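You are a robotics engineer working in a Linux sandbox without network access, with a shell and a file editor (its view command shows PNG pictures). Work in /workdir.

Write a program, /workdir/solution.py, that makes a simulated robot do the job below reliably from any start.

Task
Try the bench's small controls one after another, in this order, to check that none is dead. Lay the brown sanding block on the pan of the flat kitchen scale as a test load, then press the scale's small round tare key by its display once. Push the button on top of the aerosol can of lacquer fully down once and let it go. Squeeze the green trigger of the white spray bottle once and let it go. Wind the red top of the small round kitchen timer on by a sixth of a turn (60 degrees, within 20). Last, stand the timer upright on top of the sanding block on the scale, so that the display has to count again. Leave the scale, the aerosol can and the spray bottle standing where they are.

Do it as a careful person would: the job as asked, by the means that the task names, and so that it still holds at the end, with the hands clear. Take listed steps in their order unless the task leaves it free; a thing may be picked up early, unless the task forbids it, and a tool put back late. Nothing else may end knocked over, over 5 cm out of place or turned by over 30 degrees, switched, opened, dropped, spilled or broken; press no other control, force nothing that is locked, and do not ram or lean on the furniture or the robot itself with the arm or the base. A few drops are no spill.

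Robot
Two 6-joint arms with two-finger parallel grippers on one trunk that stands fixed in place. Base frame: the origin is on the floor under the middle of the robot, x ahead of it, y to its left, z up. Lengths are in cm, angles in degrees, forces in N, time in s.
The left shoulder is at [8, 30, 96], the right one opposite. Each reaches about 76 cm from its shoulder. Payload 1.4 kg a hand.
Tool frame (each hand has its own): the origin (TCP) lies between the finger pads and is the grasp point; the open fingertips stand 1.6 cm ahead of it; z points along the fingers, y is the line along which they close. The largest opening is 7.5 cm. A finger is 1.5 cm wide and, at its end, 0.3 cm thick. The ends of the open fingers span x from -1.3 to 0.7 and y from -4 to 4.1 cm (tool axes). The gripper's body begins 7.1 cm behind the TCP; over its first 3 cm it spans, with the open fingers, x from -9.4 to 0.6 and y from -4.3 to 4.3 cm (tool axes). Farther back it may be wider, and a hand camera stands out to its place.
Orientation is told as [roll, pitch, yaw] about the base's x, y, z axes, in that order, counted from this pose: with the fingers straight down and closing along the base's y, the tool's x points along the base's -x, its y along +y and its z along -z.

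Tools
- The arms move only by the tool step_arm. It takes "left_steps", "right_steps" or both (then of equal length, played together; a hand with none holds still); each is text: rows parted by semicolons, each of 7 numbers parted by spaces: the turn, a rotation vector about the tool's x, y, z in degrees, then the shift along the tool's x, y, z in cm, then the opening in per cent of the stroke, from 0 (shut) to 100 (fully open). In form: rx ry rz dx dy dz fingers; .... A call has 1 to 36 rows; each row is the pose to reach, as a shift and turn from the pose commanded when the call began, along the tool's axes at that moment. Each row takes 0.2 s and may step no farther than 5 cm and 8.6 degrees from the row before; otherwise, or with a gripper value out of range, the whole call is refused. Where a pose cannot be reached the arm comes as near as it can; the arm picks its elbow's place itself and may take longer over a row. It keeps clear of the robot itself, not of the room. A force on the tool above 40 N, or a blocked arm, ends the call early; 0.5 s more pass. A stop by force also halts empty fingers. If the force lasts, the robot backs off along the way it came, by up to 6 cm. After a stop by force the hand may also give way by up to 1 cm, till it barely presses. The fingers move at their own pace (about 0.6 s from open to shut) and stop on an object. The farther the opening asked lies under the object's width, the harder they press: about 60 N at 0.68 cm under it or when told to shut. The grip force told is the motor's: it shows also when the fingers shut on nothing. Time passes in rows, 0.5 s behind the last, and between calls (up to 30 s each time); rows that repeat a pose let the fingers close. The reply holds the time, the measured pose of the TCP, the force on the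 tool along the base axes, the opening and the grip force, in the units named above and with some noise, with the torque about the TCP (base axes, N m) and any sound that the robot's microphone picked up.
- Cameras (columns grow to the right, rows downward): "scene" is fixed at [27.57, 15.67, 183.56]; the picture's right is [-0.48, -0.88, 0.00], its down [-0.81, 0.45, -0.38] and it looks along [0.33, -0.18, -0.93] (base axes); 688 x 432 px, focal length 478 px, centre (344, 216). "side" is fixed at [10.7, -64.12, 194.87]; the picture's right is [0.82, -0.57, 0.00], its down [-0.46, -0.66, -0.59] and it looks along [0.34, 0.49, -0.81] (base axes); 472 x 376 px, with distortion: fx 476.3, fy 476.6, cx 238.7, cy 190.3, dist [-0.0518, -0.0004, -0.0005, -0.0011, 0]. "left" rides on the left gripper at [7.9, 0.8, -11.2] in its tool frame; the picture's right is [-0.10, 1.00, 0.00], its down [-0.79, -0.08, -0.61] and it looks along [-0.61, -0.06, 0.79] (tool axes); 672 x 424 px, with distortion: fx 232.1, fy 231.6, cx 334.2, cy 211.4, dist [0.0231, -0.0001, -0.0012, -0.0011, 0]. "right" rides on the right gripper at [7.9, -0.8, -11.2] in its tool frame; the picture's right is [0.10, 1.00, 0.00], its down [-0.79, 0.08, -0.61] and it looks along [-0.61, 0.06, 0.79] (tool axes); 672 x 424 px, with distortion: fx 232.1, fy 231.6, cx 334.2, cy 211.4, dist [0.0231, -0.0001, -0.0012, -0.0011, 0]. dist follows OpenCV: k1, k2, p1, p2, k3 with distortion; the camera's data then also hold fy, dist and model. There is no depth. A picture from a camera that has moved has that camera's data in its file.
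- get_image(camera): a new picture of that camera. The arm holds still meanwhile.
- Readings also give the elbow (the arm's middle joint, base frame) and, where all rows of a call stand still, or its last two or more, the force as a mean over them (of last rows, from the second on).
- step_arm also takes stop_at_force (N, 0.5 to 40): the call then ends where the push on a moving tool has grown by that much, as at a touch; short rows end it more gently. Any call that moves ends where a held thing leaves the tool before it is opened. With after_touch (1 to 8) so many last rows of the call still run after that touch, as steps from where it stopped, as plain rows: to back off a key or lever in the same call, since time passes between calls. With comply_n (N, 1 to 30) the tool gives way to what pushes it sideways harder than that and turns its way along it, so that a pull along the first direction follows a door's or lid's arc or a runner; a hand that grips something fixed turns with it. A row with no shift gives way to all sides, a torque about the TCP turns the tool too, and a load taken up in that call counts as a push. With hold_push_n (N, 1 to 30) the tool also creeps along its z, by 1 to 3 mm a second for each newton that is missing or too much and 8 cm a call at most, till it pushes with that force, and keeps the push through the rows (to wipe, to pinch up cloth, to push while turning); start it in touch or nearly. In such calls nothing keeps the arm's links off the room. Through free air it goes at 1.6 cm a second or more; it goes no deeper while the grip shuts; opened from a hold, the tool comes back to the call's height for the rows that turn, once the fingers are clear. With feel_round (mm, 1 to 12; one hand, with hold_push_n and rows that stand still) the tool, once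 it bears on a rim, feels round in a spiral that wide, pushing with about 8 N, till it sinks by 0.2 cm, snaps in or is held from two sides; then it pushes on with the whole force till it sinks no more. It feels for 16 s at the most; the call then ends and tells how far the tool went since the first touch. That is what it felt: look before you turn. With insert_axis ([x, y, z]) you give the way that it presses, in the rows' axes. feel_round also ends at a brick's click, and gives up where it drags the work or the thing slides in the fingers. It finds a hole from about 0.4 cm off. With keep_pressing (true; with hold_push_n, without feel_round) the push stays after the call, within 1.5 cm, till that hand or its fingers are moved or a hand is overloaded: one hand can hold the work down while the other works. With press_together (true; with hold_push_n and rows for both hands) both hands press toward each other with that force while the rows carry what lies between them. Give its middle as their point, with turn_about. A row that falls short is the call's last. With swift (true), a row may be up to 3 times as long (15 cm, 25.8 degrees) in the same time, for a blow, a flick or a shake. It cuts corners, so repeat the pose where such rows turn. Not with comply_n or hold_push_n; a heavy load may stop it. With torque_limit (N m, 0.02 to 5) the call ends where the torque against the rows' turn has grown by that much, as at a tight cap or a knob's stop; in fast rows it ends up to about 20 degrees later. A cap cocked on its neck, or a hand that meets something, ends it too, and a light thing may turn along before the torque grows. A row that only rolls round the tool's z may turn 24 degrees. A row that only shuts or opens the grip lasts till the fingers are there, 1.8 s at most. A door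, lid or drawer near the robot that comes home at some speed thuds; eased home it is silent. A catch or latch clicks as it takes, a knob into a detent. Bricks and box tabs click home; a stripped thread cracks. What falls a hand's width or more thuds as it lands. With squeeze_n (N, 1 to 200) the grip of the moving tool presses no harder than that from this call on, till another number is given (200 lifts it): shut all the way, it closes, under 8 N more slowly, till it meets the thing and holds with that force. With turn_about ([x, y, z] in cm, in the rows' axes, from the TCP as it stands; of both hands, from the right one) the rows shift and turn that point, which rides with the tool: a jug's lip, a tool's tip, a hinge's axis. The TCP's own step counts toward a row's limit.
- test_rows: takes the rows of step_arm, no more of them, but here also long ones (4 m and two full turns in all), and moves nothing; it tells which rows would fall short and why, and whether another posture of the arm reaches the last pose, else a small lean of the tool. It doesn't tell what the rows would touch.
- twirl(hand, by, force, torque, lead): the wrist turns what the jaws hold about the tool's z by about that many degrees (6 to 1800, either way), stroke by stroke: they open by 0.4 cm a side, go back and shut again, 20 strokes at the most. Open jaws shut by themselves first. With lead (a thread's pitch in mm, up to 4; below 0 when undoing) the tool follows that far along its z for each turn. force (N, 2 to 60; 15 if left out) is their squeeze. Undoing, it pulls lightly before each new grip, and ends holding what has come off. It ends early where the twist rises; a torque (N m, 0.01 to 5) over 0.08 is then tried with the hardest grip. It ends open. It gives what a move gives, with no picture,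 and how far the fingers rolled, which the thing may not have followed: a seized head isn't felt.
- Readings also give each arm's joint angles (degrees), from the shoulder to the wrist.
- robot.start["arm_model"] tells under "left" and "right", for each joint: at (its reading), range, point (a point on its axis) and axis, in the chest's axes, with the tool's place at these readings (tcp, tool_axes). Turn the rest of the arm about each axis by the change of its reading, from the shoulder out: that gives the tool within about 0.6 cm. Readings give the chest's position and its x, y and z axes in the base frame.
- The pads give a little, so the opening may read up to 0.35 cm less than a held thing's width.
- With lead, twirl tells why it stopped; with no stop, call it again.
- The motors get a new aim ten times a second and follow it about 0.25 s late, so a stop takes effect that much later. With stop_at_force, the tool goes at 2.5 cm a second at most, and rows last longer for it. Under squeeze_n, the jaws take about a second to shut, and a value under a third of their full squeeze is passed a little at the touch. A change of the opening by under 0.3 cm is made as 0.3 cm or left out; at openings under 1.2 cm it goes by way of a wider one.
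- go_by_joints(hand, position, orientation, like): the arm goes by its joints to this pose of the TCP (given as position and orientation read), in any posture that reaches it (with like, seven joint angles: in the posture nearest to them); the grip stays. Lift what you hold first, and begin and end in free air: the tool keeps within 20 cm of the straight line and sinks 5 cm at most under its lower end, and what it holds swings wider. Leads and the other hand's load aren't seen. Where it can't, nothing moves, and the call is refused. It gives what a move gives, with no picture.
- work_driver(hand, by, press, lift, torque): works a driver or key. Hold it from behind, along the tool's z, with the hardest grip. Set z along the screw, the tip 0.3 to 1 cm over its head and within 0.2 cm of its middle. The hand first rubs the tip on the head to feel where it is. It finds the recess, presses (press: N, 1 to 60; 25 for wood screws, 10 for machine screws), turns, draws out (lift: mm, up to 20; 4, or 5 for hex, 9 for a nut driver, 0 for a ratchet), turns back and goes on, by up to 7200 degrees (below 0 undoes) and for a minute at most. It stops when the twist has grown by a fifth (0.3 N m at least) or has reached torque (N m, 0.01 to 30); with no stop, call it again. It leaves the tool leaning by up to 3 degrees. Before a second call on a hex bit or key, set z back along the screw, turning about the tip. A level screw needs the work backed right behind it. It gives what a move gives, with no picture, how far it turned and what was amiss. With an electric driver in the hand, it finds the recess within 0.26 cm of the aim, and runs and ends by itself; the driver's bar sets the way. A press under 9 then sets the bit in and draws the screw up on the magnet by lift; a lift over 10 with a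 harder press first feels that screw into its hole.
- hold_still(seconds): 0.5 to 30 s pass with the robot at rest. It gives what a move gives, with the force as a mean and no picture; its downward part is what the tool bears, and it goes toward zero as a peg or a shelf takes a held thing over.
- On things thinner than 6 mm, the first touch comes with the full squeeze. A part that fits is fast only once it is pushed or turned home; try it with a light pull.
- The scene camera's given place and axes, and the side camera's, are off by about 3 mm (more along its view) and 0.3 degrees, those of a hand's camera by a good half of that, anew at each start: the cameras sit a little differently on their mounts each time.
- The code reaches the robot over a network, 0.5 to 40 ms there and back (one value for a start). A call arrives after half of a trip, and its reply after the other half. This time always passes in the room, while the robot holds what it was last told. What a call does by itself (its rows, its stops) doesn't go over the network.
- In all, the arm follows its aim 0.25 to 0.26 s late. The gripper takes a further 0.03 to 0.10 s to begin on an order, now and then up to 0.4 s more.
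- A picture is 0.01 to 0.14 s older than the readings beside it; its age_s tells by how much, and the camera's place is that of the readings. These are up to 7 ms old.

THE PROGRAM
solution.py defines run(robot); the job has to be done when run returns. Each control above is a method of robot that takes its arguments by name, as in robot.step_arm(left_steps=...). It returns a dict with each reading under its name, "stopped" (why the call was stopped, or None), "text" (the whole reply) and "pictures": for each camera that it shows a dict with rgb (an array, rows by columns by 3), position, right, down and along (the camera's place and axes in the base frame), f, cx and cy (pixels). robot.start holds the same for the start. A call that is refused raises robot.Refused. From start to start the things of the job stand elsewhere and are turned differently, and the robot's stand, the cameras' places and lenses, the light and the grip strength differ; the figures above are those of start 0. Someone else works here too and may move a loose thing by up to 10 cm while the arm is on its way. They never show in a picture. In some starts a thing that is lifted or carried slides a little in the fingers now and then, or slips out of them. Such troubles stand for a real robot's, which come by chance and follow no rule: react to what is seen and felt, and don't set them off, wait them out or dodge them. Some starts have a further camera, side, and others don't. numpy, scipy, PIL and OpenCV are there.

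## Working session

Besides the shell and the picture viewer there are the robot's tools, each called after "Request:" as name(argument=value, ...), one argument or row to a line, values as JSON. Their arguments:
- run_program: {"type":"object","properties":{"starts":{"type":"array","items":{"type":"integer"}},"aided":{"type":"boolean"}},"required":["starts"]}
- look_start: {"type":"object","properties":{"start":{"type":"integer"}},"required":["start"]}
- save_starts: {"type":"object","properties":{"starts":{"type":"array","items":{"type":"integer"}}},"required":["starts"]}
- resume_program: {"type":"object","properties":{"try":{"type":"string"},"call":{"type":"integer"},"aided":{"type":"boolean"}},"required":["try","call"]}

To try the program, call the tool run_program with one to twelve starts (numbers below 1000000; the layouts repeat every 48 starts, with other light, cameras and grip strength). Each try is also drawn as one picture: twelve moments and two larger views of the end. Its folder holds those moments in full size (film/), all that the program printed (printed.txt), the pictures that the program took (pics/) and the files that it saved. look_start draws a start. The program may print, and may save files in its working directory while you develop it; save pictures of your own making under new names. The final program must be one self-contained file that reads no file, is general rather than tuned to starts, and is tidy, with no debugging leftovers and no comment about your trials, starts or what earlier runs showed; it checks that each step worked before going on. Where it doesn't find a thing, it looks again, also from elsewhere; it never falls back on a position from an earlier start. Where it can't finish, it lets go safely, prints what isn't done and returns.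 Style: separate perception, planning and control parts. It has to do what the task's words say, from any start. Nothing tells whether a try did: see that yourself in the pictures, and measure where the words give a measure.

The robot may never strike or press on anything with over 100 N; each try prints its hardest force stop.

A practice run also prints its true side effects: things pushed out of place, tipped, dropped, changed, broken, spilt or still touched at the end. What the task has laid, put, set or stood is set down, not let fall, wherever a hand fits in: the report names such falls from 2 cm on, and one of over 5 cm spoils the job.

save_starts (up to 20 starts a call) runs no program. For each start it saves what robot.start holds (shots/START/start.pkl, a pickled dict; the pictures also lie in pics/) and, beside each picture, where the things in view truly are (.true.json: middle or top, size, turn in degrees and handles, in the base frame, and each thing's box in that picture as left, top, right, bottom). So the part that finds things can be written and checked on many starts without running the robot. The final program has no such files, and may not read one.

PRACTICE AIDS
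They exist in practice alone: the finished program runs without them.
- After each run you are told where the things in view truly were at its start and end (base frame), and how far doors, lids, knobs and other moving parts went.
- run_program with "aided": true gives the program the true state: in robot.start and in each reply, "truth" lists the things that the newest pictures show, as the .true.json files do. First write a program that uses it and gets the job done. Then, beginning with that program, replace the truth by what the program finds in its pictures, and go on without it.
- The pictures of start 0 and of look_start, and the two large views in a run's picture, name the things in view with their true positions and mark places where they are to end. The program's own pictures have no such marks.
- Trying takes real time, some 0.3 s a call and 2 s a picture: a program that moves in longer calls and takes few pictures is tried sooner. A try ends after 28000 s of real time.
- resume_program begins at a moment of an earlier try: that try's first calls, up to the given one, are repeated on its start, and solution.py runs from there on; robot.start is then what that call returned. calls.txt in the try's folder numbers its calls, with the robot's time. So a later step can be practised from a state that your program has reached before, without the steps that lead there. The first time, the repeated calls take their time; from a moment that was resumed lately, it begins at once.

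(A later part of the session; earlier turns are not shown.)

```bash
cd /workdir; cat src/e_eyes.py src/g_control.py
```

```text
def dial_reading(view, place):
    """How far the timer's dial is wound past a numeral (0 to 60); None if its pointer is out of sight."""
    offsets = np.arange(-66, 67)
    angles = np.radians(bearing(transform(inverse(place), view.eye)) + offsets)
    ring = np.c_[np.cos(angles), np.sin(angles), 0 * angles]

    def marks(colour, radius, low, high, width):
        """How strongly marks of a colour show round the timer, between two heights."""
        points = transform(place, radius * ring + np.linspace(low, high, 7)[:, None, None] * UP)
        band = view.sample(COLOURS.index(colour), points).mean(axis=0)
        return gaussian_filter1d((band - minimum_filter1d(band, 21)) * view.shows(points).all(axis=0), width)

    pointer = marks("red", 3.2, 2.3, 3.0, 1.5)
    at = offsets[np.argmax(pointer)]
    if pointer.max() < 0.15 or abs(at) > 59:
        return None
    ink = marks("dark", 3.05, 4.45, 4.9, 4) * np.cos(np.radians(offsets)) * (np.abs(offsets) < 55)
    return float(at - np.argmax(np.bincount(offsets % 60, ink))) % 60


class Dial:
    """How far the timer is wound, followed from reading to reading. At rest it has run down to zero."""

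    RUN_DOWN = 0.1  # degrees a second

    def __init__(self):
        self.angle, self.time, self.is_known = 0.0, 0.0, False

    def read(self, view, place, time):
        """Takes a reading if the view gives one; since the last, the dial has had one stroke at most."""
        reading = dial_reading(view, place)
        if reading is not None:
            least = max(self.angle - self.RUN_DOWN * (time - self.time), 0) - 12
            self.angle, self.time, self.is_known = least + (reading - least) % 60, time, True


def within_reach(points):
    """Which points lie on the part of the bench that the job's things can be on."""
    from_shoulder = np.hypot(points[:, 0] - 8, np.abs(points[:, 1]) - 30)
    return (from_shoulder < 78) & (points[:, 0] > 28)


def surface_under(points, places):
    """The height at which a thing would rest at these points."""
    heights = np.full(len(points), BENCH_TOP)
    for name in ("scale", "block"):
        if name in places:
            place = places[name]
            inside = distances(name, place, points * [1, 1, 0] + UP * (place[2, 3] + 1)) < 0
            heights[inside] = np.maximum(heights[inside], place[2, 3] + MODELS[name].prisms[0][6])
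    return heights


def leanings(name, place, base, base_place):
    """Places near the given one in which a thing rests with one side up on the rim of a base."""
    _, _, half_x, half_y, _, _, height = MODELS[base].prisms[0]
    sides = np.array([base_place[:3, 0], -base_place[:3, 0], base_place[:3, 1], -base_place[:3, 1]])
    gaps = sides @ (place - base_place)[:3, 3] - [half_x, half_x, half_y, half_y]
    out, gap = sides[np.argmax(gaps)], gaps.max()
    flat = standing([*place[:2, 3], base_place[2, 3] + height], yaw_of(place))
    extent, rim = np.max(MODELS[name].edges[:, :3] @ flat[:3, :3].T @ out), flat[:3, 3] - gap * out
    slopes = np.arange(8, 42, 2.5)
    overhangs = height / np.sin(np.radians(slopes))
    return [turned(shifted(flat, (overhang - extent - gap) * out), slope * np.cross(UP, out), rim)
            for slope, overhang in zip(slopes, overhangs)
            if extent - 1 < overhang < 2 * extent + 0.3 and abs(overhang - extent - gap) < 4]


def evidence(views, name, place, others):
    """How far views speak for (above zero) or against a thing at a place, and the place fitted to them."""
    total = 0.0
    for view in views:
        fitted = refine(view, {name: place}, RESTING, (5, 3), others)[0][name]
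        contour = Contour(view, name, fitted, others)
        support = contour.support()
        total += support - 0.35 * contour.in_sight
        place = fitted if support > SURE else place
    return total, place


class Eyes:
    """Keeps the places of the things, and the arms' offsets, in step with what the cameras show."""

    def __init__(self, robot, hands):
        self.robot, self.hands = robot, hands
        self.places = {}
        self.fixed = [camera for camera in ("scene", "side") if camera in robot.start["pictures"]]
        self.mounts = {name: self.find_mount(name) for name in HANDS}

    def find_mount(self, name):
        """The camera's pose on a hand, from how it sees the open fingers."""
        picture, tool = self.robot.start["pictures"][name], read_pose(self.robot.start, name)
        view = View(picture, camera_of(picture))
        refine(view, {"open fingers": tool}, FIXED, (10, 6, 4, 3, 3), camera_doubt=np.eye(6) * 0.17 ** 2)
        return inverse(tool) @ view.camera

    def view(self, camera):
        """A new view, its camera and the things that it bears out fitted to each other."""
        picture = self.robot.get_image(camera=camera)["pictures"][camera]
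        balls = np.concatenate([hand.balls() for hand in self.hands.values()])
        hand = self.hands.get(camera)
        if hand is None:
            view = View(picture, camera_of(picture), balls)
            self.register(view, np.diag([0.4, 0.4, 0.6, 0.3, 0.3, 0.3]) ** 2, view.eye)
            return view
        hand.arm.age()
        view = View(picture, hand.pose @ self.mounts[camera], balls)
        if hand.load:
            self.fit_load(view, hand)
        self.locate(hand, view)
        return view

    def locate(self, hand, view, enough=SURE):
        """Corrects an arm's offsets by where its camera must have been for this view."""
        view.camera = hand.pose @ self.mounts[hand.name]
        doubt = self.register(view, hand.arm.pose_doubt(hand.posture), hand.pose[:3, 3], enough)
        if doubt is not None:
            hand.arm.learn(hand.reading, view.camera @ inverse(self.mounts[hand.name]), doubt)

    def occluders(self):
        return {**self.places, **{hand.load.name: hand.pose @ hand.load.place
                                  for hand in self.hands.values() if hand.load}}

    def register(self, view, doubt, pivot, enough=SURE):
        """Fits a view to the known things. Gives the doubt that remains, or None if none is borne out."""
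        start, others = view.camera, self.occluders()
        chosen = {name: place for name, place in self.places.items()
                  if Contour(view, name, place, others).in_sight > 0.6}
        while chosen:
            change = likeliest_change(view, chosen, others, doubt, pivot)
            fitted, remaining = refine(view, chosen, RESTING, (8, 5, 3, 3), others, doubt, pivot, change)
            support = {name: Contour(view, name, place, others).support() for name, place in fitted.items()}
            worst = min(support, key=support.get)
            if support[worst] > LOST and max(support.values()) > enough:
                for name in fitted:
                    if support[name] > SURE:
                        self.put(name, fitted[name])
                return remaining
            del chosen[worst]
            view.camera = start
        return None

    def bases(self, name):
        """The places of the things that this one may rest on."""
        return {other: place for other, place in self.places.items() if name in CARRIED.get(other, ())}

    def put(self, name, place):
        """Notes a place; an upright thing is taken to rest flat on what lies under it."""
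        if is_upright(place):
            place = standing([*place[:2, 3], surface_under(place[None, :3, 3], self.bases(name))[0]], yaw_of(place))
        self.places[name] = place

    def fit_load(self, view, hand):
        """Finds how far the held thing has slid down between the fingers, and tipped about them."""
        load, tool, fits = hand.load, hand.pose, []
        for slide, tip in itertools.product(np.arange(0, 4, 0.7), (0, -12, 12)):
            guess = turned(shifted(tool @ load.place, -slide * UP), tip * tool[:3, 1], tool[:3, 3])
            place = refine(view, {load.name: guess}, LOOSE, (10, 6, 4, 3))[0][load.name]
            doubt = 0.15 * (slide > 0) + 0.012 * abs(tip)
            fits.append((Contour(view, load.name, place).support() - doubt, place))
        support, place = max(fits, key=lambda fit: fit[0])
        if support > 0.3 and travel(tool @ load.place, place) > 1.2:
            load.slide += (tool @ load.place - place)[2, 3]
            load.place = inverse(tool) @ place

    def search(self, name, views):
        """Looks for a thing all over the views, and notes the place that they bear out best."""
        others = {other: place for other, place in self.occluders().items() if other != name}
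        bases, last = self.bases(name), self.places.get(name)
        middle = [55.0, 0.0] if last is None else last[:2, 3]
        heights = {BENCH_TOP, *(place[2, 3] + MODELS[base].prisms[0][6] for base, place in bases.items())}

        def finds(attitude):
            for view, height in itertools.product(views, heights):
                def allowed(points):
                    return within_reach(points) & (np.abs(surface_under(points, bases) - height) < 0.1)
                yield find(view, name, attitude, np.r_[middle, height], allowed, others)

        def best(guesses):
            weighed = [evidence(views, name, guess, others) for guess in guesses if guess is not None]
            return max(weighed, key=lambda pair: pair[0], default=(0, None))

        weight, place = best([last, *finds(pose())])
        if last is not None and bases:  # it may have fallen
            fallen = [guess for base in bases for guess in leanings(name, place, base, bases[base])]
            fallen_weight, fallen_place = best([*fallen, *(finds(LYING[name]) if name in LYING else ())])
            if fallen_weight > weight + 0.2:
                weight, place = fallen_weight, fallen_place
        if weight > 0.15:
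            self.put(name, place)
        return weight > 0.15

    def survey(self, cameras):
        """Searches these cameras' views for the things that may have moved. Gives the needed ones not found."""
        views, unsure = [], THINGS
        for camera in cameras:
            views.append(self.view(camera))
            if not self.places or camera == cameras[-1]:
                unsure = [name for name in THINGS if name not in self.places or name in SEATS
                          or evidence(views, name, self.places[name], self.places)[0] < 0.6]
                unsure = [name for name in unsure if not self.search(name, views)]
        return NEEDED.intersection(unsure)

    def look(self, hand, name):
        """Gives a view from a hand if it shows the thing, and no other thing has moved."""
        view, others = self.view(hand.name), self.occluders()
        contours = {other: Contour(view, other, place, others) for other, place in self.places.items()}
        missing = [other for other, contour in contours.items() if contour.support() < (
            LOST if other == name else 0.25 * (contour.in_sight == 1))]
        if not missing:
            return view
        before, views = dict(self.places), [view, *map(self.view, self.fixed)]
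        found = {other: self.search(other, views) for other in missing}
        if any(travel(before[other], self.places[other]) > 1.5 for other in missing):
            return None
        if name not in missing:
            return view
        hand.arm.doubt *= 4
        if found[name]:  # it has not moved, so the hand is not where it is read
            self.locate(hand, view, LOST)
        return view if Contour(view, name, self.places[name], self.occluders()).support() > LOST else None


# =============================================================================
# Control
# =============================================================================

def eased(count):
    """Fractions of a way, a row each, that begin and end slowly."""
    return (1 - np.cos(np.linspace(0, np.pi, count + 1)[1:])) / 2


class Hand:
    """Moves one soft arm and its gripper. Its command is the aim plus a lead that overcomes friction."""

    FRICTION = np.array([0.2, 0.7, 0.6, 0.45, 0.3, 0.3])  # the lead that a moving joint needs

    def __init__(self, robot, name, readings):
        self.robot, self.name, self.readings = robot, name, readings
        self.arm = Arm(robot.start, name)
        self.fingers, self.load, self.sounds = 100.0, None, []
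        self.way_out = None  # while the hand is at a thing: the move, in its own frame, that takes it clear
        self.resync()

    @property
    def reading(self):
        return np.array(self.readings[f"{self.name}_joint angles"], float)[Arm.JOINTS]

    @property
    def posture(self):
        return self.reading + self.arm.offsets

    @property
    def pose(self):
        return self.arm.poses(self.posture)[0]

    @property
    def aimed_pose(self):
        return self.arm.poses(self.aim + self.arm.offsets)[0]

    @property
    def opening(self):
        return float(np.clip(self.readings[f"{self.name}_opening"], 0, STROKE))

    def balls(self):
        centres, radii = self.arm.balls(self.posture, self.opening)
        return np.c_[centres[0], radii]

    def resync(self):
        """Makes the command the pose that is read, so that it is known again."""
        self.aim, self.command = self.reading, self.reading
        self.lead, self.strain = np.zeros(6), np.zeros(6)
        with contextlib.suppress(self.robot.Refused):
            self.readings.update(self.robot.go_by_joints(
                hand=self.name, position=self.readings[f"{self.name}_position"],
                orientation=self.readings[f"{self.name}_orientation"]))

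    def send(self, commands, **options):
        """Plays commanded joint angles as rows, with long steps split."""
        rows = [self.command]
        for command in commands:
            change = change_between(*self.arm.poses([rows[-1], command]))
            count = 1 + int(max(np.linalg.norm(change[:3]) / 4.5, np.linalg.norm(change[3:]) / 7))
            rows.extend(np.linspace(rows[-1], command, count + 1)[1:])
        for chunk in np.array_split(np.array(rows[1:]), (len(rows) + 34) // 36):
            steps = inverse(self.arm.poses(self.command)) @ self.arm.poses(chunk)
            table = np.c_[rotation_vector(steps), steps[:, :3, 3], np.full(len(steps), self.fingers)]
            text = ";".join(" ".join(f"{value:.3f}" for value in row) for row in table)
            try:
                reply = self.robot.step_arm(**{f"{self.name}_steps": text}, **options)
            except self.robot.Refused as refusal:
                reply = {"stopped": str(refusal)}
            self.readings.update(reply)
            self.command = chunk[-1]
            self.sounds.append(str(reply.get("heard", "")))
            trouble = reply["stopped"] or next((key for key in reply if "out of reach" in key), None)
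            if trouble:
                self.resync()
                raise Failure(f"the {self.name} arm was stopped ({trouble})")

    def commands(self, poses, pushes=0.0, at=None):
        """The commands that lead the hand through poses while it bears down at a point (or its TCP)."""
        postures = self.arm.postures(poses)
        if np.isnan(postures).any():
            raise Failure("a pose on the way is out of reach")
        commands = []
        for tool, posture, push in zip(poses, postures, np.broadcast_to(pushes, len(poses))):
            aim = posture - self.arm.offsets
            self.lead = np.clip(self.lead + 3 * (aim - self.aim), -self.FRICTION, self.FRICTION)
            self.aim = aim
            force = UP * ((WEIGHTS[self.load.name] if self.load else 0.0) - push)
            self.strain = self.arm.strain(posture, force, tool[:3, 3] if at is None else at)
            commands.append(aim + self.lead + self.strain)
        return commands

    def follow(self, poses, pace=2.0):
        """Goes through poses in straight lines, easing in and out, at pace cm a row on average."""
        path = []
        for a, b in zip([self.aimed_pose, *poses], poses):
            path.extend(between(a, b, eased(int(travel(a, b) / pace) + 3)))
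        self.send(self.commands(np.array(path + path[-1:] * 2)))

    def back_off(self):
        """Leaves the thing that the hand is at, upward first if that is where the way out leads."""
        if self.way_out is not None:
            start, end, self.way_out = self.aimed_pose, self.aimed_pose @ self.way_out, None
            self.follow([shifted(start, np.clip(end[2, 3] - start[2, 3], 0, 1.5) * UP), end], pace=0.9)

    def miss(self, goal):
        """How far the hand is off a pose; its height and its turn matter less."""
        return np.linalg.norm(change_between(self.pose, goal) * [1, 1, 0.5, 0.1, 0.1, 0.1])

    def settle(self, goal):
        """Corrects the command until the joints are read at the goal."""
        self.aim = self.arm.postures(goal)[0] - self.arm.offsets
        for _ in range(4):
            if self.miss(goal) < 0.2:
                break
            error = self.aim - self.reading
            way = np.sign(error)
            lead = way * np.clip((self.command - self.strain - self.reading) * way, 0.6 * self.FRICTION,
                                 2.5 * self.FRICTION)
            command = np.where(np.abs(error) > 0.06, self.aim + lead + self.strain, self.command)
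            self.send(np.linspace(self.command, command, 3)[[1, 2, 2, 2]])
        self.lead = np.clip(self.command - self.strain - self.aim, -self.FRICTION, self.FRICTION)

    def bear_down(self, tool, pushes, at=None):
        """Comes slowly to a pose and stays there while the downward push takes these values, a row each."""
        count = int(travel(self.aimed_pose, tool) / 0.25)
        phases = np.r_[np.arange(1, count + 1) / (count + 1), np.ones(len(pushes))]
        self.send(self.commands(between(self.aimed_pose, tool, phases), np.r_[np.zeros(count), pushes], at))

    def twist(self, axis, angle, push, lift):
        """Bears down or lifts, turns clockwise about an upright axis and eases off, all in one call."""
        rise, turn = np.linspace(0, 1, 5), eased(int(angle / 3.5) + 4)
        parts, efforts = np.r_[np.zeros(4), turn, np.ones(7)], np.r_[rise[1:], np.ones(len(turn)), rise[::-1], 0, 0]
        poses = [shifted(turned(self.aimed_pose, -angle * part * UP, axis), lift * effort * UP)
                 for part, effort in zip(parts, efforts)]
        self.send(self.commands(np.array(poses), push * efforts))

    def set_fingers(self, opening, squeeze=40):
        if self.fingers != 100 * opening / STROKE:
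            self.fingers = 100 * opening / STROKE
            self.send([self.command] * 7, squeeze_n=squeeze)

    def is_holding(self):
        """Whether the shut fingers stand as far apart as the block and the timer are wide."""
        return self.fingers == 0 and 5.6 < self.opening < 6.7
```

```bash
cd /workdir; cat src/f_plan.py
```

```text
# =============================================================================
# Planning
# =============================================================================

PARKS = {"left": pose((32, 36, 108), tool_axes(-22, 44)), "right": pose((32, -36, 108), tool_axes(22, 44))}
LOOKOUTS = [("left", pose((38, 18, 103), tool_axes(-5, 16))), ("right", pose((36, -8, 105), tool_axes(10, 20)))]
PLATFORM_FRONT, PLATFORM_TOP = 16.0, 89.0
CARRY_HEIGHT = 2.0
STANDOFFS = {"block": 5.0, "timer": 6.5, "dial": 4.5}


@dataclass
class Load:
    name: str
    place: np.ndarray   # in the tool frame
    slide: float = 0.0  # how far it has sunk in the fingers


@dataclass
class Approach:
    """How a hand comes to a thing: its opening, and its poses in the thing's frame."""
    hand: str
    opening: float
    standoff: np.ndarray
    work: np.ndarray
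    rating: float
    turn: float = 0.0        # the turn that there is room for, once it grips
    base: str = None         # what the thing is to be carried to (None: the bench)
    goal: np.ndarray = None  # and its place on that


def backed(tool, back=4.0, up=3.0):
    """The pose drawn back along the fingers and raised."""
    return pose(UP * up) @ tool @ pose(-UP * back)


def clearance(arm, postures, opening, places, load=None, target=None):
    """For each posture, the least room left round the arm and its load.

    At work on a target, the fingers may touch that, and need less room than the rest of the arm.
    """
    def room(points, names):
        gaps = np.minimum(points[..., 2] - BENCH_TOP,
                          np.maximum(points[..., 0] - PLATFORM_FRONT, points[..., 2] - PLATFORM_TOP))
        for name in names:
            gaps = np.minimum(gaps, distances(name, places[name], points, 8.0))
        return gaps

    centres, radii = arm.balls(postures, opening)
    first = len(radii) - len(finger_balls(0))
    limbs = room(centres[:, :first], places) - radii[:first]
    fingers = room(centres[:, first:], set(places) - {target}) - radii[first:]
    gaps = [limbs, fingers * (2.5 if target else 1.0)]
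    if load:
        gaps.append(1.5 * room(transform(arm.poses(postures) @ load.place, hull_of(load.name)), places))
    return np.concatenate(gaps, axis=1).min(1)


def rate(arm, poses, opening, places, target):
    """Rates sets of poses (the last axis before the poses' own) by the slack and the room that they leave."""
    shape = poses.shape[:-2]
    postures = arm.postures(poses).reshape(-1, shape[-1], 6)
    slack = arm.slack(postures.reshape(-1, 6)).reshape(-1, shape[-1]).min(1)
    room = np.zeros(len(slack))
    if np.any(slack > 3):
        room[slack > 3] = clearance(arm, postures[slack > 3].reshape(-1, 6), opening, places,
                                    target=target).reshape(-1, shape[-1]).min(1)
    crooked = np.abs(postures[:, -1, 4] - 90) / 250
    rating = slack.clip(0, 10) / 10 + room.clip(0, 2.5) / 1.25 - crooked
    return np.where(room > 0.6, rating, -np.inf).reshape(shape[:-1])


def waypoints(start, goal, load):
    """Poses that a way may lead through; with a load they keep it upright."""
    random = np.random.default_rng(0)
    if load:
        line = between(start, goal, np.linspace(0, 1, 7))
        low, high = sorted([start[2, 3], goal[2, 3]])
        near = [shifted(p, UP * (z - p[2, 3])) for p in line for z in (low, high, high + 2, high + 4, high + 7)]
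        spread, up = np.array([6, 6, 0, 0, 0, 20]), 9
    else:
        near = [backed(p, back, up) for p in (start, goal) for back in (0, 5, 10) for up in (0, 3, 7, 13, 20)]
        spread, up = np.array([9, 9, 2, 5, 15, 15]), 22
    line = between(start, goal, random.uniform(0, 1, 120))
    return near + [nudged(p, spread * random.standard_normal(6) + np.r_[UP * random.uniform(0, up), 0, 0, 0],
                          p[:3, 3]) for p in line]


def route(arm, start, goal, opening, places, load=None):
    """Poses that lead in straight lines from start to goal, with as much room as is to be had."""
    nodes = np.array([start, goal, *waypoints(start, goal, load)])
    least_slack = min(2.0, *(arm.slack(arm.postures(nodes[:2])) - 0.5))
    if least_slack < -1:
        raise Failure("the pose is out of reach")
    nodes = nodes[arm.slack(arm.postures(nodes)) > least_slack]
    end_room = clearance(arm, arm.postures(nodes[:2]), opening, places, load)

    def spare(poses, margin):
        """Room beyond the margin, which shrinks toward ends that have less."""
        postures = arm.postures(poses)
        if arm.slack(postures).min() <= least_slack:
            return np.array([-1.0])
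        eased = [room - 0.15 + 0.15 * travel(end, poses) for room, end in zip(end_room, nodes)]
        return clearance(arm, postures, opening, places, load) - np.minimum(np.minimum(*eased), margin)

    lengths = np.array([travel(node, nodes) for node in nodes]) + 3.0
    if load:
        heights = nodes[:, 2, 3] - nodes[:2, 2, 3].min()
        lengths *= 1 + 0.1 * (heights + heights[:, None])
    for margin in (2.5, 1.3, 0.6, min(0.6, *end_room) - 0.4):
        free = spare(nodes, margin) > 0
        costs, checked = np.where(free & free[:, None], lengths, np.inf), set()
        for _ in range(150):
            ahead = dijkstra(costs, indices=1, return_predecessors=True)[1]
            if ahead[0] < 0:
                break
            way = [0]
            while way[-1] != 1:
                way.append(ahead[way[-1]])
            for a, b in set(zip(way, way[1:])) - checked:
                fractions = np.linspace(0, 1, int(travel(nodes[a], nodes[b]) / 1.2) + 3)
                if spare(between(nodes[a], nodes[b], fractions), margin).min() < 0:
                    costs[a, b] = costs[b, a] = np.inf
                    break
                checked.add((a, b))
            else:
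                return list(nodes[way[1:]])
    raise Failure("there is no free way")


def best_approach(arms, places, name, opening, options):
    """The best of options (standoff and work pose in the thing's frame, and a cost) for either hand."""
    poses, costs = np.array([option[:2] for option in options]), np.array([option[2] for option in options])
    poses = np.stack([poses[:, 0], [between(a, b, [0.5])[0] for a, b in poses], poses[:, 1]], axis=1)
    ratings = {hand: rate(arm, places[name] @ poses, opening, places, name) - costs for hand, arm in arms.items()}
    hand = max(ratings, key=lambda hand: ratings[hand].max())
    best = np.argmax(ratings[hand])
    if not np.isfinite(ratings[hand][best]):
        raise Failure(f"no hand can get at the {name}")
    return Approach(hand, opening, poses[best, 0], poses[best, 2], ratings[hand][best])


def plan_key(arms, places):
    """The tip of the shut fingers, steep on the tare key."""
    options = []
    for azimuth, tilt in itertools.product(range(-180, 180, 10), range(10, 50, 5)):
        axes = tool_axes(azimuth, tilt)
        work = pose(TARE_KEY + TIP_RADIUS * UP - axes @ TIP, axes)
        options.append((backed(work), work, abs(tilt - 25) / 50 + abs(azimuth) / 300))
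    return best_approach(arms, places, "scale", 0.0, options)


def plan_button(arms, places):
    """The shut fingers laid flat on the can's button, where they cannot slide off."""
    options = []
    for azimuth, tilt in itertools.product(range(-180, 180, 5), (87, 82)):
        axes = tool_axes(azimuth, tilt)
        work = pose(CAN_BUTTON - axes @ FINGER_EDGE, axes)
        options.append((backed(work, 5.0, 2.0), work, (87 - tilt) / 20))
    return best_approach(arms, places, "can", 0.0, options)


def plan_trigger(arms, places):
    """The fingertips from the side round the bottle's neck and trigger, best from a little below the head."""
    options = []
    for side, skew, tilt in itertools.product((0, 180), (0, -4, 4, -8, 8), range(85, 110, 3)):
        axes = tool_axes(side + skew, tilt)
        work = pose(TRIGGER_GRIP + axes[:, 2] * [-0.9, -0.9, 1.5], axes)
        options.append((backed(work, 6.0, -0.5), work, abs(skew) / 10 + (106 - tilt) / 20))
    return best_approach(arms, places, "bottle", STROKE, options)


def grip_pose(tilt, tip_height, back=0.0):
    """The hand round a thing, in its frame: pointing along its x, with the fingertips at a height."""
    axes = tool_axes(0, tilt)
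    return pose((-back, 0, tip_height + TIP_RADIUS - (axes @ TIP)[2]), axes)


def grips_of(name):
    """The grips by which a thing can be carried, and their costs."""
    heights, backs = {"block": ((0.8, 1.5, 2.15), (0, 1.5, 3)), "timer": ((2.0, 3.0, 4.0), (0,))}[name]
    options = list(itertools.product(range(5, 70, 5), heights, backs))
    return (np.array([grip_pose(*option) for option in options]),
            np.array([abs(tilt - 25) / 100 + 0.35 * (height - heights[0]) + 0.15 * back
                      for tilt, height, back in options]))


def turned_round(place, step):
    return np.array([place @ standing((0, 0, 0), yaw) for yaw in range(0, 360, step)])


def alike(name, place):
    """The places that a thing's symmetry makes the same as this one."""
    return turned_round(place, MODELS[name].symmetry or 10)


def descents(work, height):
    """Poses on the way down from a height to each work pose, along a new axis before the poses' own.

    The fingertips sink straight, so that they turn nothing if they brush it; the hand leans back to spare reach.
    """
    return np.stack([shifted(work @ pose(axes=rotation([0, -1.8 * up, 0])), up * UP)
                     for up in (height, 0.4 * height, 0)], axis=-3)


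def rate_grips(arms, places, name, spots):
    """Ratings by hand, spot and grip, for picking a thing up from the spots or setting it down there."""
    poses = spots[:, None, None] @ descents(grips_of(name)[0], STANDOFFS[name])
    poses = np.concatenate([shifted(poses[:, :, -1:], CARRY_HEIGHT * UP), poses], axis=2)
    return np.array([rate(arm, poses, STROKE, places, name) for arm in arms.values()])


def best_leg(name, sources, source_ratings, goals, goal_ratings):
    """The best rating of carrying a thing in one grip, and the hand, source, goal and grip that give it."""
    turn = np.array([np.linalg.norm(change_between(source, goals)[:, 3:], axis=1) for source in sources])
    a, b = source_ratings[:, :, None], goal_ratings[:, None]
    total = 0.7 * np.minimum(a, b) + 0.15 * (a + b) - turn[..., None] / 300 - grips_of(name)[1]
    return total.max(), np.unravel_index(np.argmax(total), total.shape)


def free_spots(places, name):
    """Points near a thing where it could stand: on bench that is known to be there, as things stand on it."""
    corners = [transform(place, hull_of(other))[:, :2] for other, place in places.items()]
    bench = cv2.convexHull(np.concatenate(corners).astype(np.float32))
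    steps = sorted(itertools.product(np.arange(-21, 22, 3.0), repeat=2), key=lambda step: np.hypot(*step))
    points = places[name][:2, 3] + steps
    return [np.r_[point, BENCH_TOP] for point in points if cv2.pointPolygonTest(bench, tuple(point), True) > 2]


def stands_free(places, name, place):
    hull = transform(place, hull_of(name))
    return all(distances(other, at, hull).min() > 1.5 for other, at in places.items() if other != name)


def plan_leg(arms, places, name, goals):
    """The approach that picks a thing up to set it on one of the goals."""
    sources = alike(name, places[name])
    others = {other: place for other, place in places.items() if other != name}
    rating, (hand, source, goal, grip) = best_leg(name, sources, rate_grips(arms, places, name, sources),
                                                  goals, rate_grips(arms, others, name, goals))
    frame = inverse(places[name]) @ sources[source]
    standoff, _, work = descents(frame @ grips_of(name)[0][grip], STANDOFFS[name])
    return Approach(list(arms)[hand], STROKE, standoff, work, rating, goal=goals[goal] @ inverse(frame))


def plan_stopover(arms, places, name, goals):
    """A place on the bench from which a thing can be carried to the goals, and the rating by that way."""
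    others = {other: place for other, place in places.items() if other != name}
    sources = alike(name, places[name])
    source_ratings, goal_ratings = rate_grips(arms, places, name, sources), rate_grips(arms, others, name, goals)
    spots = [standing(point, yaw) for point in free_spots(places, name)
             for yaw in range(0, max(MODELS[name].symmetry, 1), 15)]
    best = (-np.inf, None)
    for spot in [spot for spot in spots if stands_free(places, name, spot)][:60]:
        turns = alike(name, spot)
        ratings = rate_grips(arms, others, name, turns)
        rating = min(best_leg(name, sources, source_ratings, turns, ratings)[0],
                     best_leg(name, turns, ratings, goals, goal_ratings)[0])
        if rating > best[0] + 0.1:
            best = rating, turns
    return best


def plan_carry(arms, places, name):
    """The next leg of a thing's way to its seat: straight there, or to a stopover if that is far easier."""
    base, point, _ = SEATS[name]
    goals = turned_round(places[base] @ pose(point), 10)
    approach = plan_leg(arms, places, name, goals)
    approach.base, approach.goal = base, inverse(places[base]) @ approach.goal
    if approach.rating < 1.6:
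        rating, spots = plan_stopover(arms, places, name, goals)
        if rating > approach.rating + 0.3:
            approach = plan_leg(arms, places, name, spots)
    if not np.isfinite(approach.rating):
        raise Failure(f"no hand can carry the {name}")
    return approach


def plan_setting(arm, places, load, work, goal):
    """The hand's pose that sets its load on a goal, making up for as much of a slide in the fingers as it can.

    The pose work, in the load's frame, is the grip as it was planned.
    """
    for tool in between(goal @ inverse(load.place), goal @ work, np.linspace(0, 1, 4)):
        for turn in (0, -10, 10, -20, 20):
            held = tool @ load.place
            lowest = np.r_[held[:2, 3], transform(held, hull_of(load.name))[:, 2].min()]
            setting = shifted(turned(tool, turn * UP, lowest), goal[:3, 3] - lowest)
            poses = np.array([shifted(setting, CARRY_HEIGHT * UP), setting])
            if np.isfinite(rate(arm, poses, STROKE, places, load.name)):
                return setting
    raise Failure(f"the {load.name} cannot be set down in this grip")


def plan_refuge(arm, tool, places, load):
    """The hand's pose that sets its load on the nearest free spot of the bench."""
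    held = tool @ load.place
    for point in free_spots({**places, load.name: held}, load.name):
        spot = standing(point, yaw_of(held))
        work = spot @ inverse(load.place)
        if stands_free(places, load.name, spot) and np.isfinite(rate(arm, work[None], STROKE, places, load.name)):
            return work
    raise Failure(f"there is no free spot for the {load.name}")


def plan_winding(arms, places, wanted=60):
    """The approach to the timer's dial that leaves most room for a clockwise turn."""
    step, tilts = 5, np.arange(15, 70, 5)
    grips = np.array([grip_pose(tilt, DIAL_GRIP_HEIGHT) for tilt in tilts])
    poses = descents(turned_round(places["timer"], step)[:, None] @ grips, STANDOFFS["dial"])
    options = []
    for hand, arm in arms.items():
        ratings = worst = rate(arm, poses, STROKE, places, "timer") - np.abs(tilts - 35) / 60
        for count in range(1, wanted // step + 1):
            worst = np.minimum(worst, np.roll(ratings, count, axis=0))
            index = np.unravel_index(np.argmax(worst), worst.shape)
            options.append((worst[index] - 15 / (count * step), hand, index, count * step))
    rating, hand, index, turn = max(options, key=lambda option: option[0])
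    if not np.isfinite(rating):
        raise Failure("no hand can turn the timer")
    standoff, _, grip = inverse(places["timer"]) @ poses[index]
    return Approach(hand, STROKE, standoff, grip, rating, turn)
```

```bash
cd /workdir; cat src/h_job.py; cat dev/t4.py dev/wrap.py dev/drop.py dev/build.py
```

```text
# =============================================================================
# The job
# =============================================================================

HOVER = 0.9  # the height over a button at which the fingers are aligned
KEY_PUSHES = [2, 4, 5, 5]
BUTTON_PUSHES = [4, 8, 12, 16, 19, 19, 19, 19, 19, 14, 9, 4, 2, 2, 2]  # eased off, or the arm counts as blocked
WINDING_PUSH = 12.0
DIAL_AIM, DIAL_ENOUGH, LONGEST_STROKE = 68.0, 58.0, 35.0  # a little past 60, as the timer runs down


class Job:
    """The steps of the bench check. Each makes sure that it has worked, and may be begun again."""

    def __init__(self, robot):
        self.readings = dict(robot.start)
        self.hands = {name: Hand(robot, name, self.readings) for name in HANDS}
        self.arms = {name: hand.arm for name, hand in self.hands.items()}
        self.eyes = Eyes(robot, self.hands)
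        self.places = self.eyes.places
        self.dial = Dial()
        self.worked = set()  # the things whose control has clicked

    # ---- getting about ----

    def go(self, hand, goal):
        way = route(hand.arm, hand.aimed_pose, goal, hand.opening, self.places, hand.load)
        hand.follow(way, pace=1.2 if hand.load else 2.0)

    def park(self, *names):
        for name in names:
            if travel(self.hands[name].pose, PARKS[name]) > 4:
                self.go(self.hands[name], PARKS[name])

    def take_turn(self, name):
        """The hand that is to work next, after the other one has made room."""
        self.park(*set(HANDS) - {name})
        return self.hands[name]

    def look_round(self):
        """Finds the things with the hands out of the way, and from over the bench if some stay hidden."""
        self.park(*HANDS)
        missing = self.eyes.survey([*self.eyes.fixed, *HANDS])
        for name, lookout in LOOKOUTS:
            if missing:
                self.go(self.take_turn(name), lookout)
                missing &= self.eyes.survey([*self.eyes.fixed, name])
        self.park(*HANDS)
        if missing:
            raise Failure(f"cannot find the {' and the '.join(sorted(missing))}")

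    def reach(self, name, plan):
        """Brings a hand to the standoff of a planned approach to a thing, in sight of it."""
        for _ in range(3):
            approach = plan(self.arms, self.places)
            hand, planned_for = self.take_turn(approach.hand), self.places[name]
            self.go(hand, planned_for @ approach.standoff)
            hand.set_fingers(approach.opening)
            if self.eyes.look(hand, name) and travel(planned_for, self.places[name]) < 2.5:
                return hand, approach
        raise Failure(f"cannot get a clear sight of the {name}")

    def close_in(self, hand, name, approach, above):
        """Goes from the standoff to the work pose. Gives the view from there, or None if the thing is amiss."""
        def goal():
            return shifted(self.places[name] @ approach.work, above * UP)

        hand.follow([self.places[name] @ approach.standoff], pace=0.7)
        hand.settle(self.places[name] @ approach.standoff)
        hand.way_out = inverse(approach.work) @ approach.standoff
        hand.follow([goal()], pace=0.7)
        for tolerance in (0.3, 0.38, 0.45):
            if travel(hand.pose, goal()) > 2.0:
                break
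            hand.settle(goal())
            view = self.eyes.look(hand, name)
            if not view or hand.miss(goal()) < tolerance:
                return view
        return None

    def get_at(self, name, plan, above=0.0):
        """Brings a hand to the work pose of a plan, or just above it. Gives the hand, approach and view."""
        for _ in range(3):
            hand, approach = self.reach(name, plan)
            view = self.close_in(hand, name, approach, above)
            if view:
                return hand, approach, view
            hand.back_off()
        raise Failure(f"cannot get the fingers to the {name}")

    # ---- carrying ----

    def is_seated(self, name, share=1.0):
        """Whether a thing stands upright on its seat, within a share of the leeway there."""
        base, point, leeway = SEATS[name]
        offset = transform(inverse(self.places[base]), self.places[name][:3, 3]) - point
        return np.all(np.abs(offset) < share * leeway)

    def check_seat(self, name):
        if not self.is_seated(name, 1.2):
            raise Failure(f"the {name} has not stayed on the {SEATS[name][0]}")

    def check_load(self, hand, name=None):
        """Looks at the load, and at the named thing. Gives whether that and the others are where they were."""
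        seen = self.eyes.look(hand, name)
        if not hand.is_holding():
            raise Failure(f"the {hand.load.name} has slipped out")
        return seen is not None

    def pick(self, hand, name):
        hand.set_fingers(0)
        if not hand.is_holding():
            raise Failure(f"the fingers have missed the {name}")
        hand.load = Load(name, inverse(hand.pose) @ self.places.pop(name))
        hand.follow([shifted(hand.aimed_pose, CARRY_HEIGHT * UP)], pace=0.7)
        self.check_load(hand)
        if hand.load.slide > 0.9:
            self.set_down(hand)
            raise Failure(f"the {name} needs a new grip")

    def put(self, hand, approach):
        """Carries the load over its goal (on a base, or on the bench), aligns it by sight and lowers it."""
        def tool(height):
            goal = self.places[approach.base] @ approach.goal if approach.base else approach.goal
            return shifted(plan_setting(hand.arm, self.places, hand.load, approach.work, goal), height * UP)

        for _ in range(5):
            self.go(hand, tool(CARRY_HEIGHT))
            hand.settle(tool(CARRY_HEIGHT))
            seen = self.check_load(hand, approach.base)
            if approach.base in SEATS:
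                self.check_seat(approach.base)
            if seen and travel(hand.pose, tool(CARRY_HEIGHT)) < 1.2:
                hand.follow([tool(1.0), tool(-0.4)], pace=0.4)
                return
        raise Failure(f"cannot align the {hand.load.name}")

    def let_go(self, hand):
        """Opens the fingers and draws them back."""
        if hand.load:
            name, place, hand.load = hand.load.name, hand.pose @ hand.load.place, None
            self.eyes.put(name, standing(place[:3, 3], yaw_of(place)))
        hand.set_fingers(STROKE)
        hand.back_off()

    def set_down(self, hand):
        """Lowers the load onto whatever is under it, and lets it go."""
        hull = transform(hand.pose @ hand.load.place, hull_of(hand.load.name))
        drop = np.min(hull[:, 2] - surface_under(hull, self.places))
        with contextlib.suppress(Failure):
            hand.follow([shifted(hand.pose, -(max(drop, 0) + 0.4) * UP)], pace=0.4)
        self.let_go(hand)

    def seat(self, name):
        """Sets a thing on its seat, unless it is there."""
        if self.is_seated(name):
            return
        for leg in range(4):
            hand, approach, _ = self.get_at(name, functools.partial(plan_carry, name=name))
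            self.pick(hand, name)
            self.put(hand, approach)
            self.let_go(hand)
            if not self.eyes.look(hand, name):
                self.look_round()
            if self.is_seated(name, 1.0 if leg else 0.8):
                return
        raise Failure(f"the {name} will not stay on the {SEATS[name][0]}")

    # ---- the controls ----

    @contextlib.contextmanager
    def working(self, hand, name):
        """Notes a thing's click, even if the move is cut short, so that it is never worked twice."""
        hand.sounds.clear()
        try:
            yield
        finally:
            if any("click" in sound for sound in hand.sounds):
                self.worked.add(name)
        if name not in self.worked:
            raise Failure(f"the control of the {name} does not click")

    def press(self, hand, name, approach, point, pushes):
        """Presses a button down once with the shut fingers."""
        place = self.places[name]
        with self.working(hand, name):
            hand.bear_down(place @ approach.work, pushes, transform(place, point))
            hand.back_off()

    def twist(self, hand, angle, push, lift=0.0):
        """Turns the timer's dial clockwise. Pushed down, its body stays; lifted, it turns along."""
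        hand.set_fingers(0)
        if not hand.is_holding():
            raise Failure("the fingers have missed the dial")
        self.dial.is_known = False
        hand.twist(self.places["timer"][:3, 3], angle, push, lift)
        hand.set_fingers(STROKE)

    def read_dial(self, view):
        """Whether the dial is now known to be wound far enough."""
        if view:
            self.dial.read(view, self.places["timer"], self.readings["time_s"])
        return self.dial.is_known and self.dial.angle >= DIAL_ENOUGH

    # ---- the steps ----

    def find_things(self):
        """The left hand begins low among the things, so it rises and is put away first."""
        self.eyes.survey([*self.eyes.fixed, *HANDS])
        left = self.hands["left"]
        if left.pose[2, 3] < BENCH_TOP + 12:
            left.follow([shifted(left.pose, 7 * UP)])
        self.park("left")
        self.eyes.survey([*self.eyes.fixed, "left"])
        self.look_round()

    def lay_block(self):
        self.seat("block")

    def press_tare(self):
        if "scale" not in self.worked:
            self.seat("block")
            hand, approach, _ = self.get_at("scale", plan_key, HOVER)
            self.check_seat("block")
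            self.press(hand, "scale", approach, TARE_KEY, KEY_PUSHES)

    def push_can(self):
        if "can" not in self.worked:
            hand, approach, _ = self.get_at("can", plan_button, HOVER)
            self.press(hand, "can", approach, CAN_BUTTON, BUTTON_PUSHES)

    def squeeze_trigger(self):
        if "bottle" not in self.worked:
            hand = self.get_at("bottle", plan_trigger)[0]
            with self.working(hand, "bottle"):
                hand.set_fingers(0, squeeze=35)
                self.let_go(hand)

    def wind_timer(self):
        """Winds stroke by stroke, reading the dial; while its pointer is hidden, turns the whole timer."""
        for _ in range(40):
            hand, approach, view = self.get_at("timer", plan_winding)
            wound = self.read_dial(view)
            if not wound:
                if self.dial.is_known:
                    self.twist(hand, min(approach.turn, LONGEST_STROKE, DIAL_AIM - self.dial.angle), WINDING_PUSH)
                else:
                    self.twist(hand, approach.turn, -WEIGHTS["timer"], lift=0.6)
                wound = self.read_dial(self.eyes.look(hand, "timer"))
            self.let_go(hand)
            if wound:
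                return
        raise Failure("the dial does not turn")

    def stand_timer(self):
        if not self.is_seated("timer"):
            self.seat("block")
            self.seat("timer")
        self.look_round()
        self.check_seat("block")
        self.check_seat("timer")

    # ---- when a step goes wrong ----

    def free(self, hand):
        """Sets down what a hand still holds, and takes it away from the things."""
        if hand.load and hand.is_holding():
            with contextlib.suppress(Failure):
                self.go(hand, shifted(plan_refuge(hand.arm, hand.pose, self.places, hand.load), CARRY_HEIGHT * UP))
            self.set_down(hand)
        if hand.load or hand.opening > 1:
            self.let_go(hand)
        hand.back_off()
        self.park(hand.name)

    def attempt(self, step, tries=5):
        """Does a step. After any trouble it frees the hands, looks round and begins the step again."""
        for tries_left in reversed(range(tries)):
            try:
                return step()
            except (Failure, ValueError) as trouble:
                for hand in self.hands.values():
                    with contextlib.suppress(Failure, ValueError):
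                        self.free(hand)
                if not tries_left:
                    raise Failure(trouble) from trouble
                with contextlib.suppress(Failure, ValueError):
                    self.look_round()


def run(robot):
    job = Job(robot)
    steps = [("find the things", job.find_things),
             ("lay the block on the scale", job.lay_block),
             ("press the tare key", job.press_tare),
             ("push the can's button", job.push_can),
             ("squeeze the trigger", job.squeeze_trigger),
             ("wind the timer", job.wind_timer),
             ("stand the timer on the block", job.stand_timer)]
    for index, (_, step) in enumerate(steps):
        try:
            job.attempt(step)
        except Failure as trouble:
            print(f"Stopped, as {trouble}. Not done: " + "; ".join(words for words, _ in steps[index:]) + ".")
            return
    print(f"All steps are done. The dial was read at {job.dial.angle:.0f} degrees.")
from lib import *
import time
from multiprocessing import Pool
def desc(a,place):
    W=place@a.work; z=W[:3,2]; return '%s r%.1f az%d t%d'%(a.hand[0],a.rating,bearing(-W[:3,0]+z),np.degrees(np.arccos(-z[2])).round())
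def one(s):
    st=load(s); arms={h:Arm(st,h) for h in HANDS}; P=true_places(truth(s)); t=time.time(); out=[str(s)]
    goals=turned_round(P['scale']@pose(PAN),10)
    a=plan_leg(arms,P,'block',goals); g=a.goal; out.append('B(%d,%d,%d) '%(*P['block'][:2,3],yaw_of(P['block']))+desc(a,P['block'])+' off%.1f>%d'%(abs(a.work[0,3]),yaw_of(g)))
    if a.rating<2:
        r,sp=plan_stopover(arms,P,'block',goals); out.append('stop %.1f'%r+('' if sp is None else '(%d,%d,%d)'%(*sp[0][:2,3],yaw_of(sp[0]))))
    P['block']=g
    for f,n in((plan_key,'scale'),(plan_button,'can'),(plan_trigger,'bottle')):
        try: out.append(n[0]+' '+desc(f(arms,P),P[n]))
        except Failure as e: out.append(str(e))
    a=plan_winding(arms,P); turn=a.turn; out.append('W '+desc(a,P['timer'])+' %d'%turn)
    a=plan_leg(arms,P,'timer',alike('timer',P['block']@pose(UP*3))); out.append('T '+desc(a,P['timer'])+' z%.1f'%a.work[2,3])
    return ' | '.join(out)+' %.0fs'%(time.time()-t)
if __name__=='__main__':
    st=load(0)
    for h in HANDS: A=Arm(st,h); print(A.postures(PARKS[h]),A.slack(A.postures(PARKS[h])))
    for h,p in LOOKOUTS: A=Arm(st,h); print(A.postures(p),A.slack(A.postures(p)))
    for r in Pool(2).imap(one,range(48)): print(r)
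import pickle, time, traceback
np.set_printoptions(precision=2,suppress=True,linewidth=220)
_run=run
def lean_of(a): return np.degrees(np.arccos(np.clip(a[2,2],-1,1)))
_LOG=[]; _OUT=open('out.txt','w'); _TRUTH={}; _T=[0]
def say(*a): print('%5.1f #%d'%(_T[0],len(_LOG)-1),*a,file=_OUT,flush=True)
class _Rec:
    def __init__(s,r): s.r=r; s.start=r.start; s.Refused=r.Refused; _LOG.append(('start',{},r.start)); s.note(r.start)
    def note(s,o):
        for t in o.get('truth',[]): _TRUTH[t['name']]=t
        _T[0]=o.get('time_s',_T[0])
    def __getattr__(s,n):
        def f(**k):
            try: o=getattr(s.r,n)(**k)
            except s.r.Refused as e: _LOG.append((n,k,None)); say('REFUSED',n,e); raise
            _LOG.append((n,k,o)); s.note(o)
            if o.get('stopped'): say('STOP',o['stopped'])
            if o.get('heard'): say('HEARD',o['heard'])
            return o
        return f
def _trace(cls,name,fmt):
    f=getattr(cls,name)
    def g(*a,**k):
        r=f(*a,**k); x=fmt(r,*a,**k)
        if x: say(name,x)
        return r
    setattr(cls,name,g)
def _pl(n,p): return '%s(%.1f,%.1f,%.1f|%d%s)'%(n[:2],*p[:3,3],yaw_of(p),'' if lean_of(p)<1 else ' lean%d'%lean_of(p))
def _tool(p):
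    z=p[:3,2]; return '(%.1f,%.1f,%.1f az%d t%d)'%(*p[:3,3],bearing(z-p[:3,0]),np.degrees(np.arccos(-z[2])))
def _tr():
    out=[]
    for k,n in(('sanding block','bl'),('kitchen timer','ti')):
        t=_TRUTH.get(k)
        if t: out.append('%s%s|%d,%d'%(n,t['centre'],t['yaw'],t['tilt']))
    return ' '.join(out+[str(_TRUTH[k]['now']) for k in('dial','kitchen scale tare button','lacquer spray button','spray bottle trigger') if k in _TRUTH])
_offs={}
def _view(r,s,c):
    o=s.occluders(); t=' '.join('%s%.2f'%(n[:2],C.support()) for n,p in o.items() for C in[Contour(r,n,p,o)] if C.in_sight>.6)
    if c in HANDS:
        h=s.hands[c]; d=change_between(h.arm.poses(h.reading+_offs.get(c,0))[0],h.pose); _offs[c]=h.arm.offsets
        t+=' d=%s'%d.round(1)
        if h.load: t+=' load '+_pl(h.load.name,h.pose@h.load.place)
    return c+' '+t
_trace(Eyes,'view',_view)
_trace(Eyes,'search',lambda r,s,n,v:'%s %s'%(n,_pl(n,s.places[n]) if r else 'NOT FOUND'))
_trace(Eyes,'survey',lambda r,s,*a:' '.join(_pl(n,p) for n,p in s.places.items()))
_trace(Eyes,'look',lambda r,s,h,n,*a:'%s %s  T %s'%('ok' if r else 'NO',_pl(n,s.places[n]) if n else '',_tr()))
_trace(Hand,'follow',lambda r,s,p,*a,**k:'%s %d %s lag %s'%(s.name[0],len(p),_tool(p[-1]),change_between(p[-1],s.pose).round(1)))
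_trace(Hand,'settle',lambda r,s,p,*a,**k:'%s'%change_between(p,s.pose))
_trace(Hand,'bear_down',lambda r,s,p,*a,**k:'%s F %s T %s'%(change_between(p,s.pose),s.readings[s.name+'_ft_force'],_tr()))
_trace(Hand,'twist',lambda r,s,p,*a,**k:'%s %s T %s'%(a,change_between(s.aimed_pose,s.pose),_tr()))
_trace(Hand,'set_fingers',lambda r,s,*a,**k:'%s %.2f T %s'%(a,s.opening,_tr()))
import sys
_fr=Job.free
def _free(s,h):
    e=sys.exc_info()[1]
    if h.name=='left' and e: say('TROUBLE',repr(e) if isinstance(e,Failure) else traceback.format_exc(),_tr())
    return _fr(s,h)
Job.free=_free
_dr=dial_reading
def dial_reading(*a):
    r=_dr(*a); say('dial',r,_tr()); return r
for _n in('lay_block','press_tare','push_can','squeeze_trigger','wind_timer','stand_timer'): _trace(Job,_n,lambda r,s:'========== DONE')
def run(robot):
    try: _run(_Rec(robot))
    except Exception: say(traceback.format_exc()); print(traceback.format_exc()[-400:])
    finally:
        say('cpu',time.process_time()); pickle.dump(_LOG,open('log.pkl','wb'))
import copy
_STATES=[]; _ev=Eyes.view
def _view2(s,c,*a,**k):
    _STATES.append(dict(i=len(_LOG),camera=c,caller=sys._getframe(1).f_code.co_name,wanted=sys._getframe(1).f_locals.get('name'),places=dict(s.places),mounts=s.mounts,truth=dict(_TRUTH),
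        hands={n:dict(offsets=h.arm.offsets,shift=h.arm.shift,doubt=h.arm.doubt.copy(),load=h.load and (h.load.name,h.load.place),readings={k:v for k,v in h.readings.items() if k.startswith(n)}) for n,h in s.hands.items()}))
    return _ev(s,c,*a,**k)
Eyes.view=_view2
_run2=run
def run(robot):
    try: _run2(robot)
    finally: pickle.dump(_STATES,open('states.pkl','wb'))
def _run(robot):
    job=Job(robot); rnd=np.random.default_rng(int(abs(robot.start['left_position'][0]*1000+robot.start['right_position'][0]*7777)))
    job.attempt(job.find_things)
    def drop(name,base):
        B=job.places[base]; hx,hy,top=[MODELS[base].prisms[0][k] for k in(2,3,6)]
        for _ in range(30):
            yaw=rnd.choice([0,90])+rnd.uniform(-25,25) if name=='block' else 0
            if base=='scale': p=[rnd.uniform(-3,7),hy+rnd.uniform(-.3,3.3),top]
            else: p=[rnd.uniform(-3,3),(hy+rnd.uniform(0,3))*np.sign(B[1,1]+.3*B[0,1]),top]
            g=B@standing(p,yaw)
            if not stands_free({k:v for k,v in job.places.items() if k not in('scale',base)},name,g): continue
            if plan_leg(job.arms,job.places,name,alike(name,g)).rating>1.2: break
        hand,ap,_=job.get_at(name,lambda a,P:plan_leg(a,P,name,alike(name,g)))
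        job.pick(hand,name); job.go(hand,shifted(ap.goal@inverse(hand.load.place),1.7*UP))
        hand.set_fingers(STROKE); job.free(hand)
        try: job.look_round()
        except Failure as e: say('LOOK',e)
        t=_TRUTH[{'block':'sanding block','timer':'kitchen timer'}[name]]
        m='DROP %s on %s: true %s|%d,%d  seen %s'%(name,base,t['centre'],t['yaw'],t['tilt'],_pl(name,job.places[name]@pose([0,0,1.5 if name=='block' else 1.7])))
        say(m); print(m)
    try:
        for name,base in _DROPS:
            job.attempt(lambda:job.seat('block') if name=='timer' else None)
            drop(name,base); job.attempt(lambda:job.seat(name))
    except Failure as e: print('FAILED',e)
_DROPS=[('block','scale')]*3+[('timer','scale')]*2+[('timer','block')]
import sys,glob
def source(parts='abcdefgh'):
    return ''.join(open(f).read() for f in sorted(glob.glob('/workdir/src/[a-z]_*.py')) if f.split('/')[-1][0] in parts)
if __name__=='__main__':
    s=source(sys.argv[1] if len(sys.argv)>1 else 'abcdefgh')
    for f in sys.argv[2:]: s+='\n\n'+open(f).read()
    open('/workdir/solution.py','w').write(s); print(len(s.splitlines()),'lines')
```

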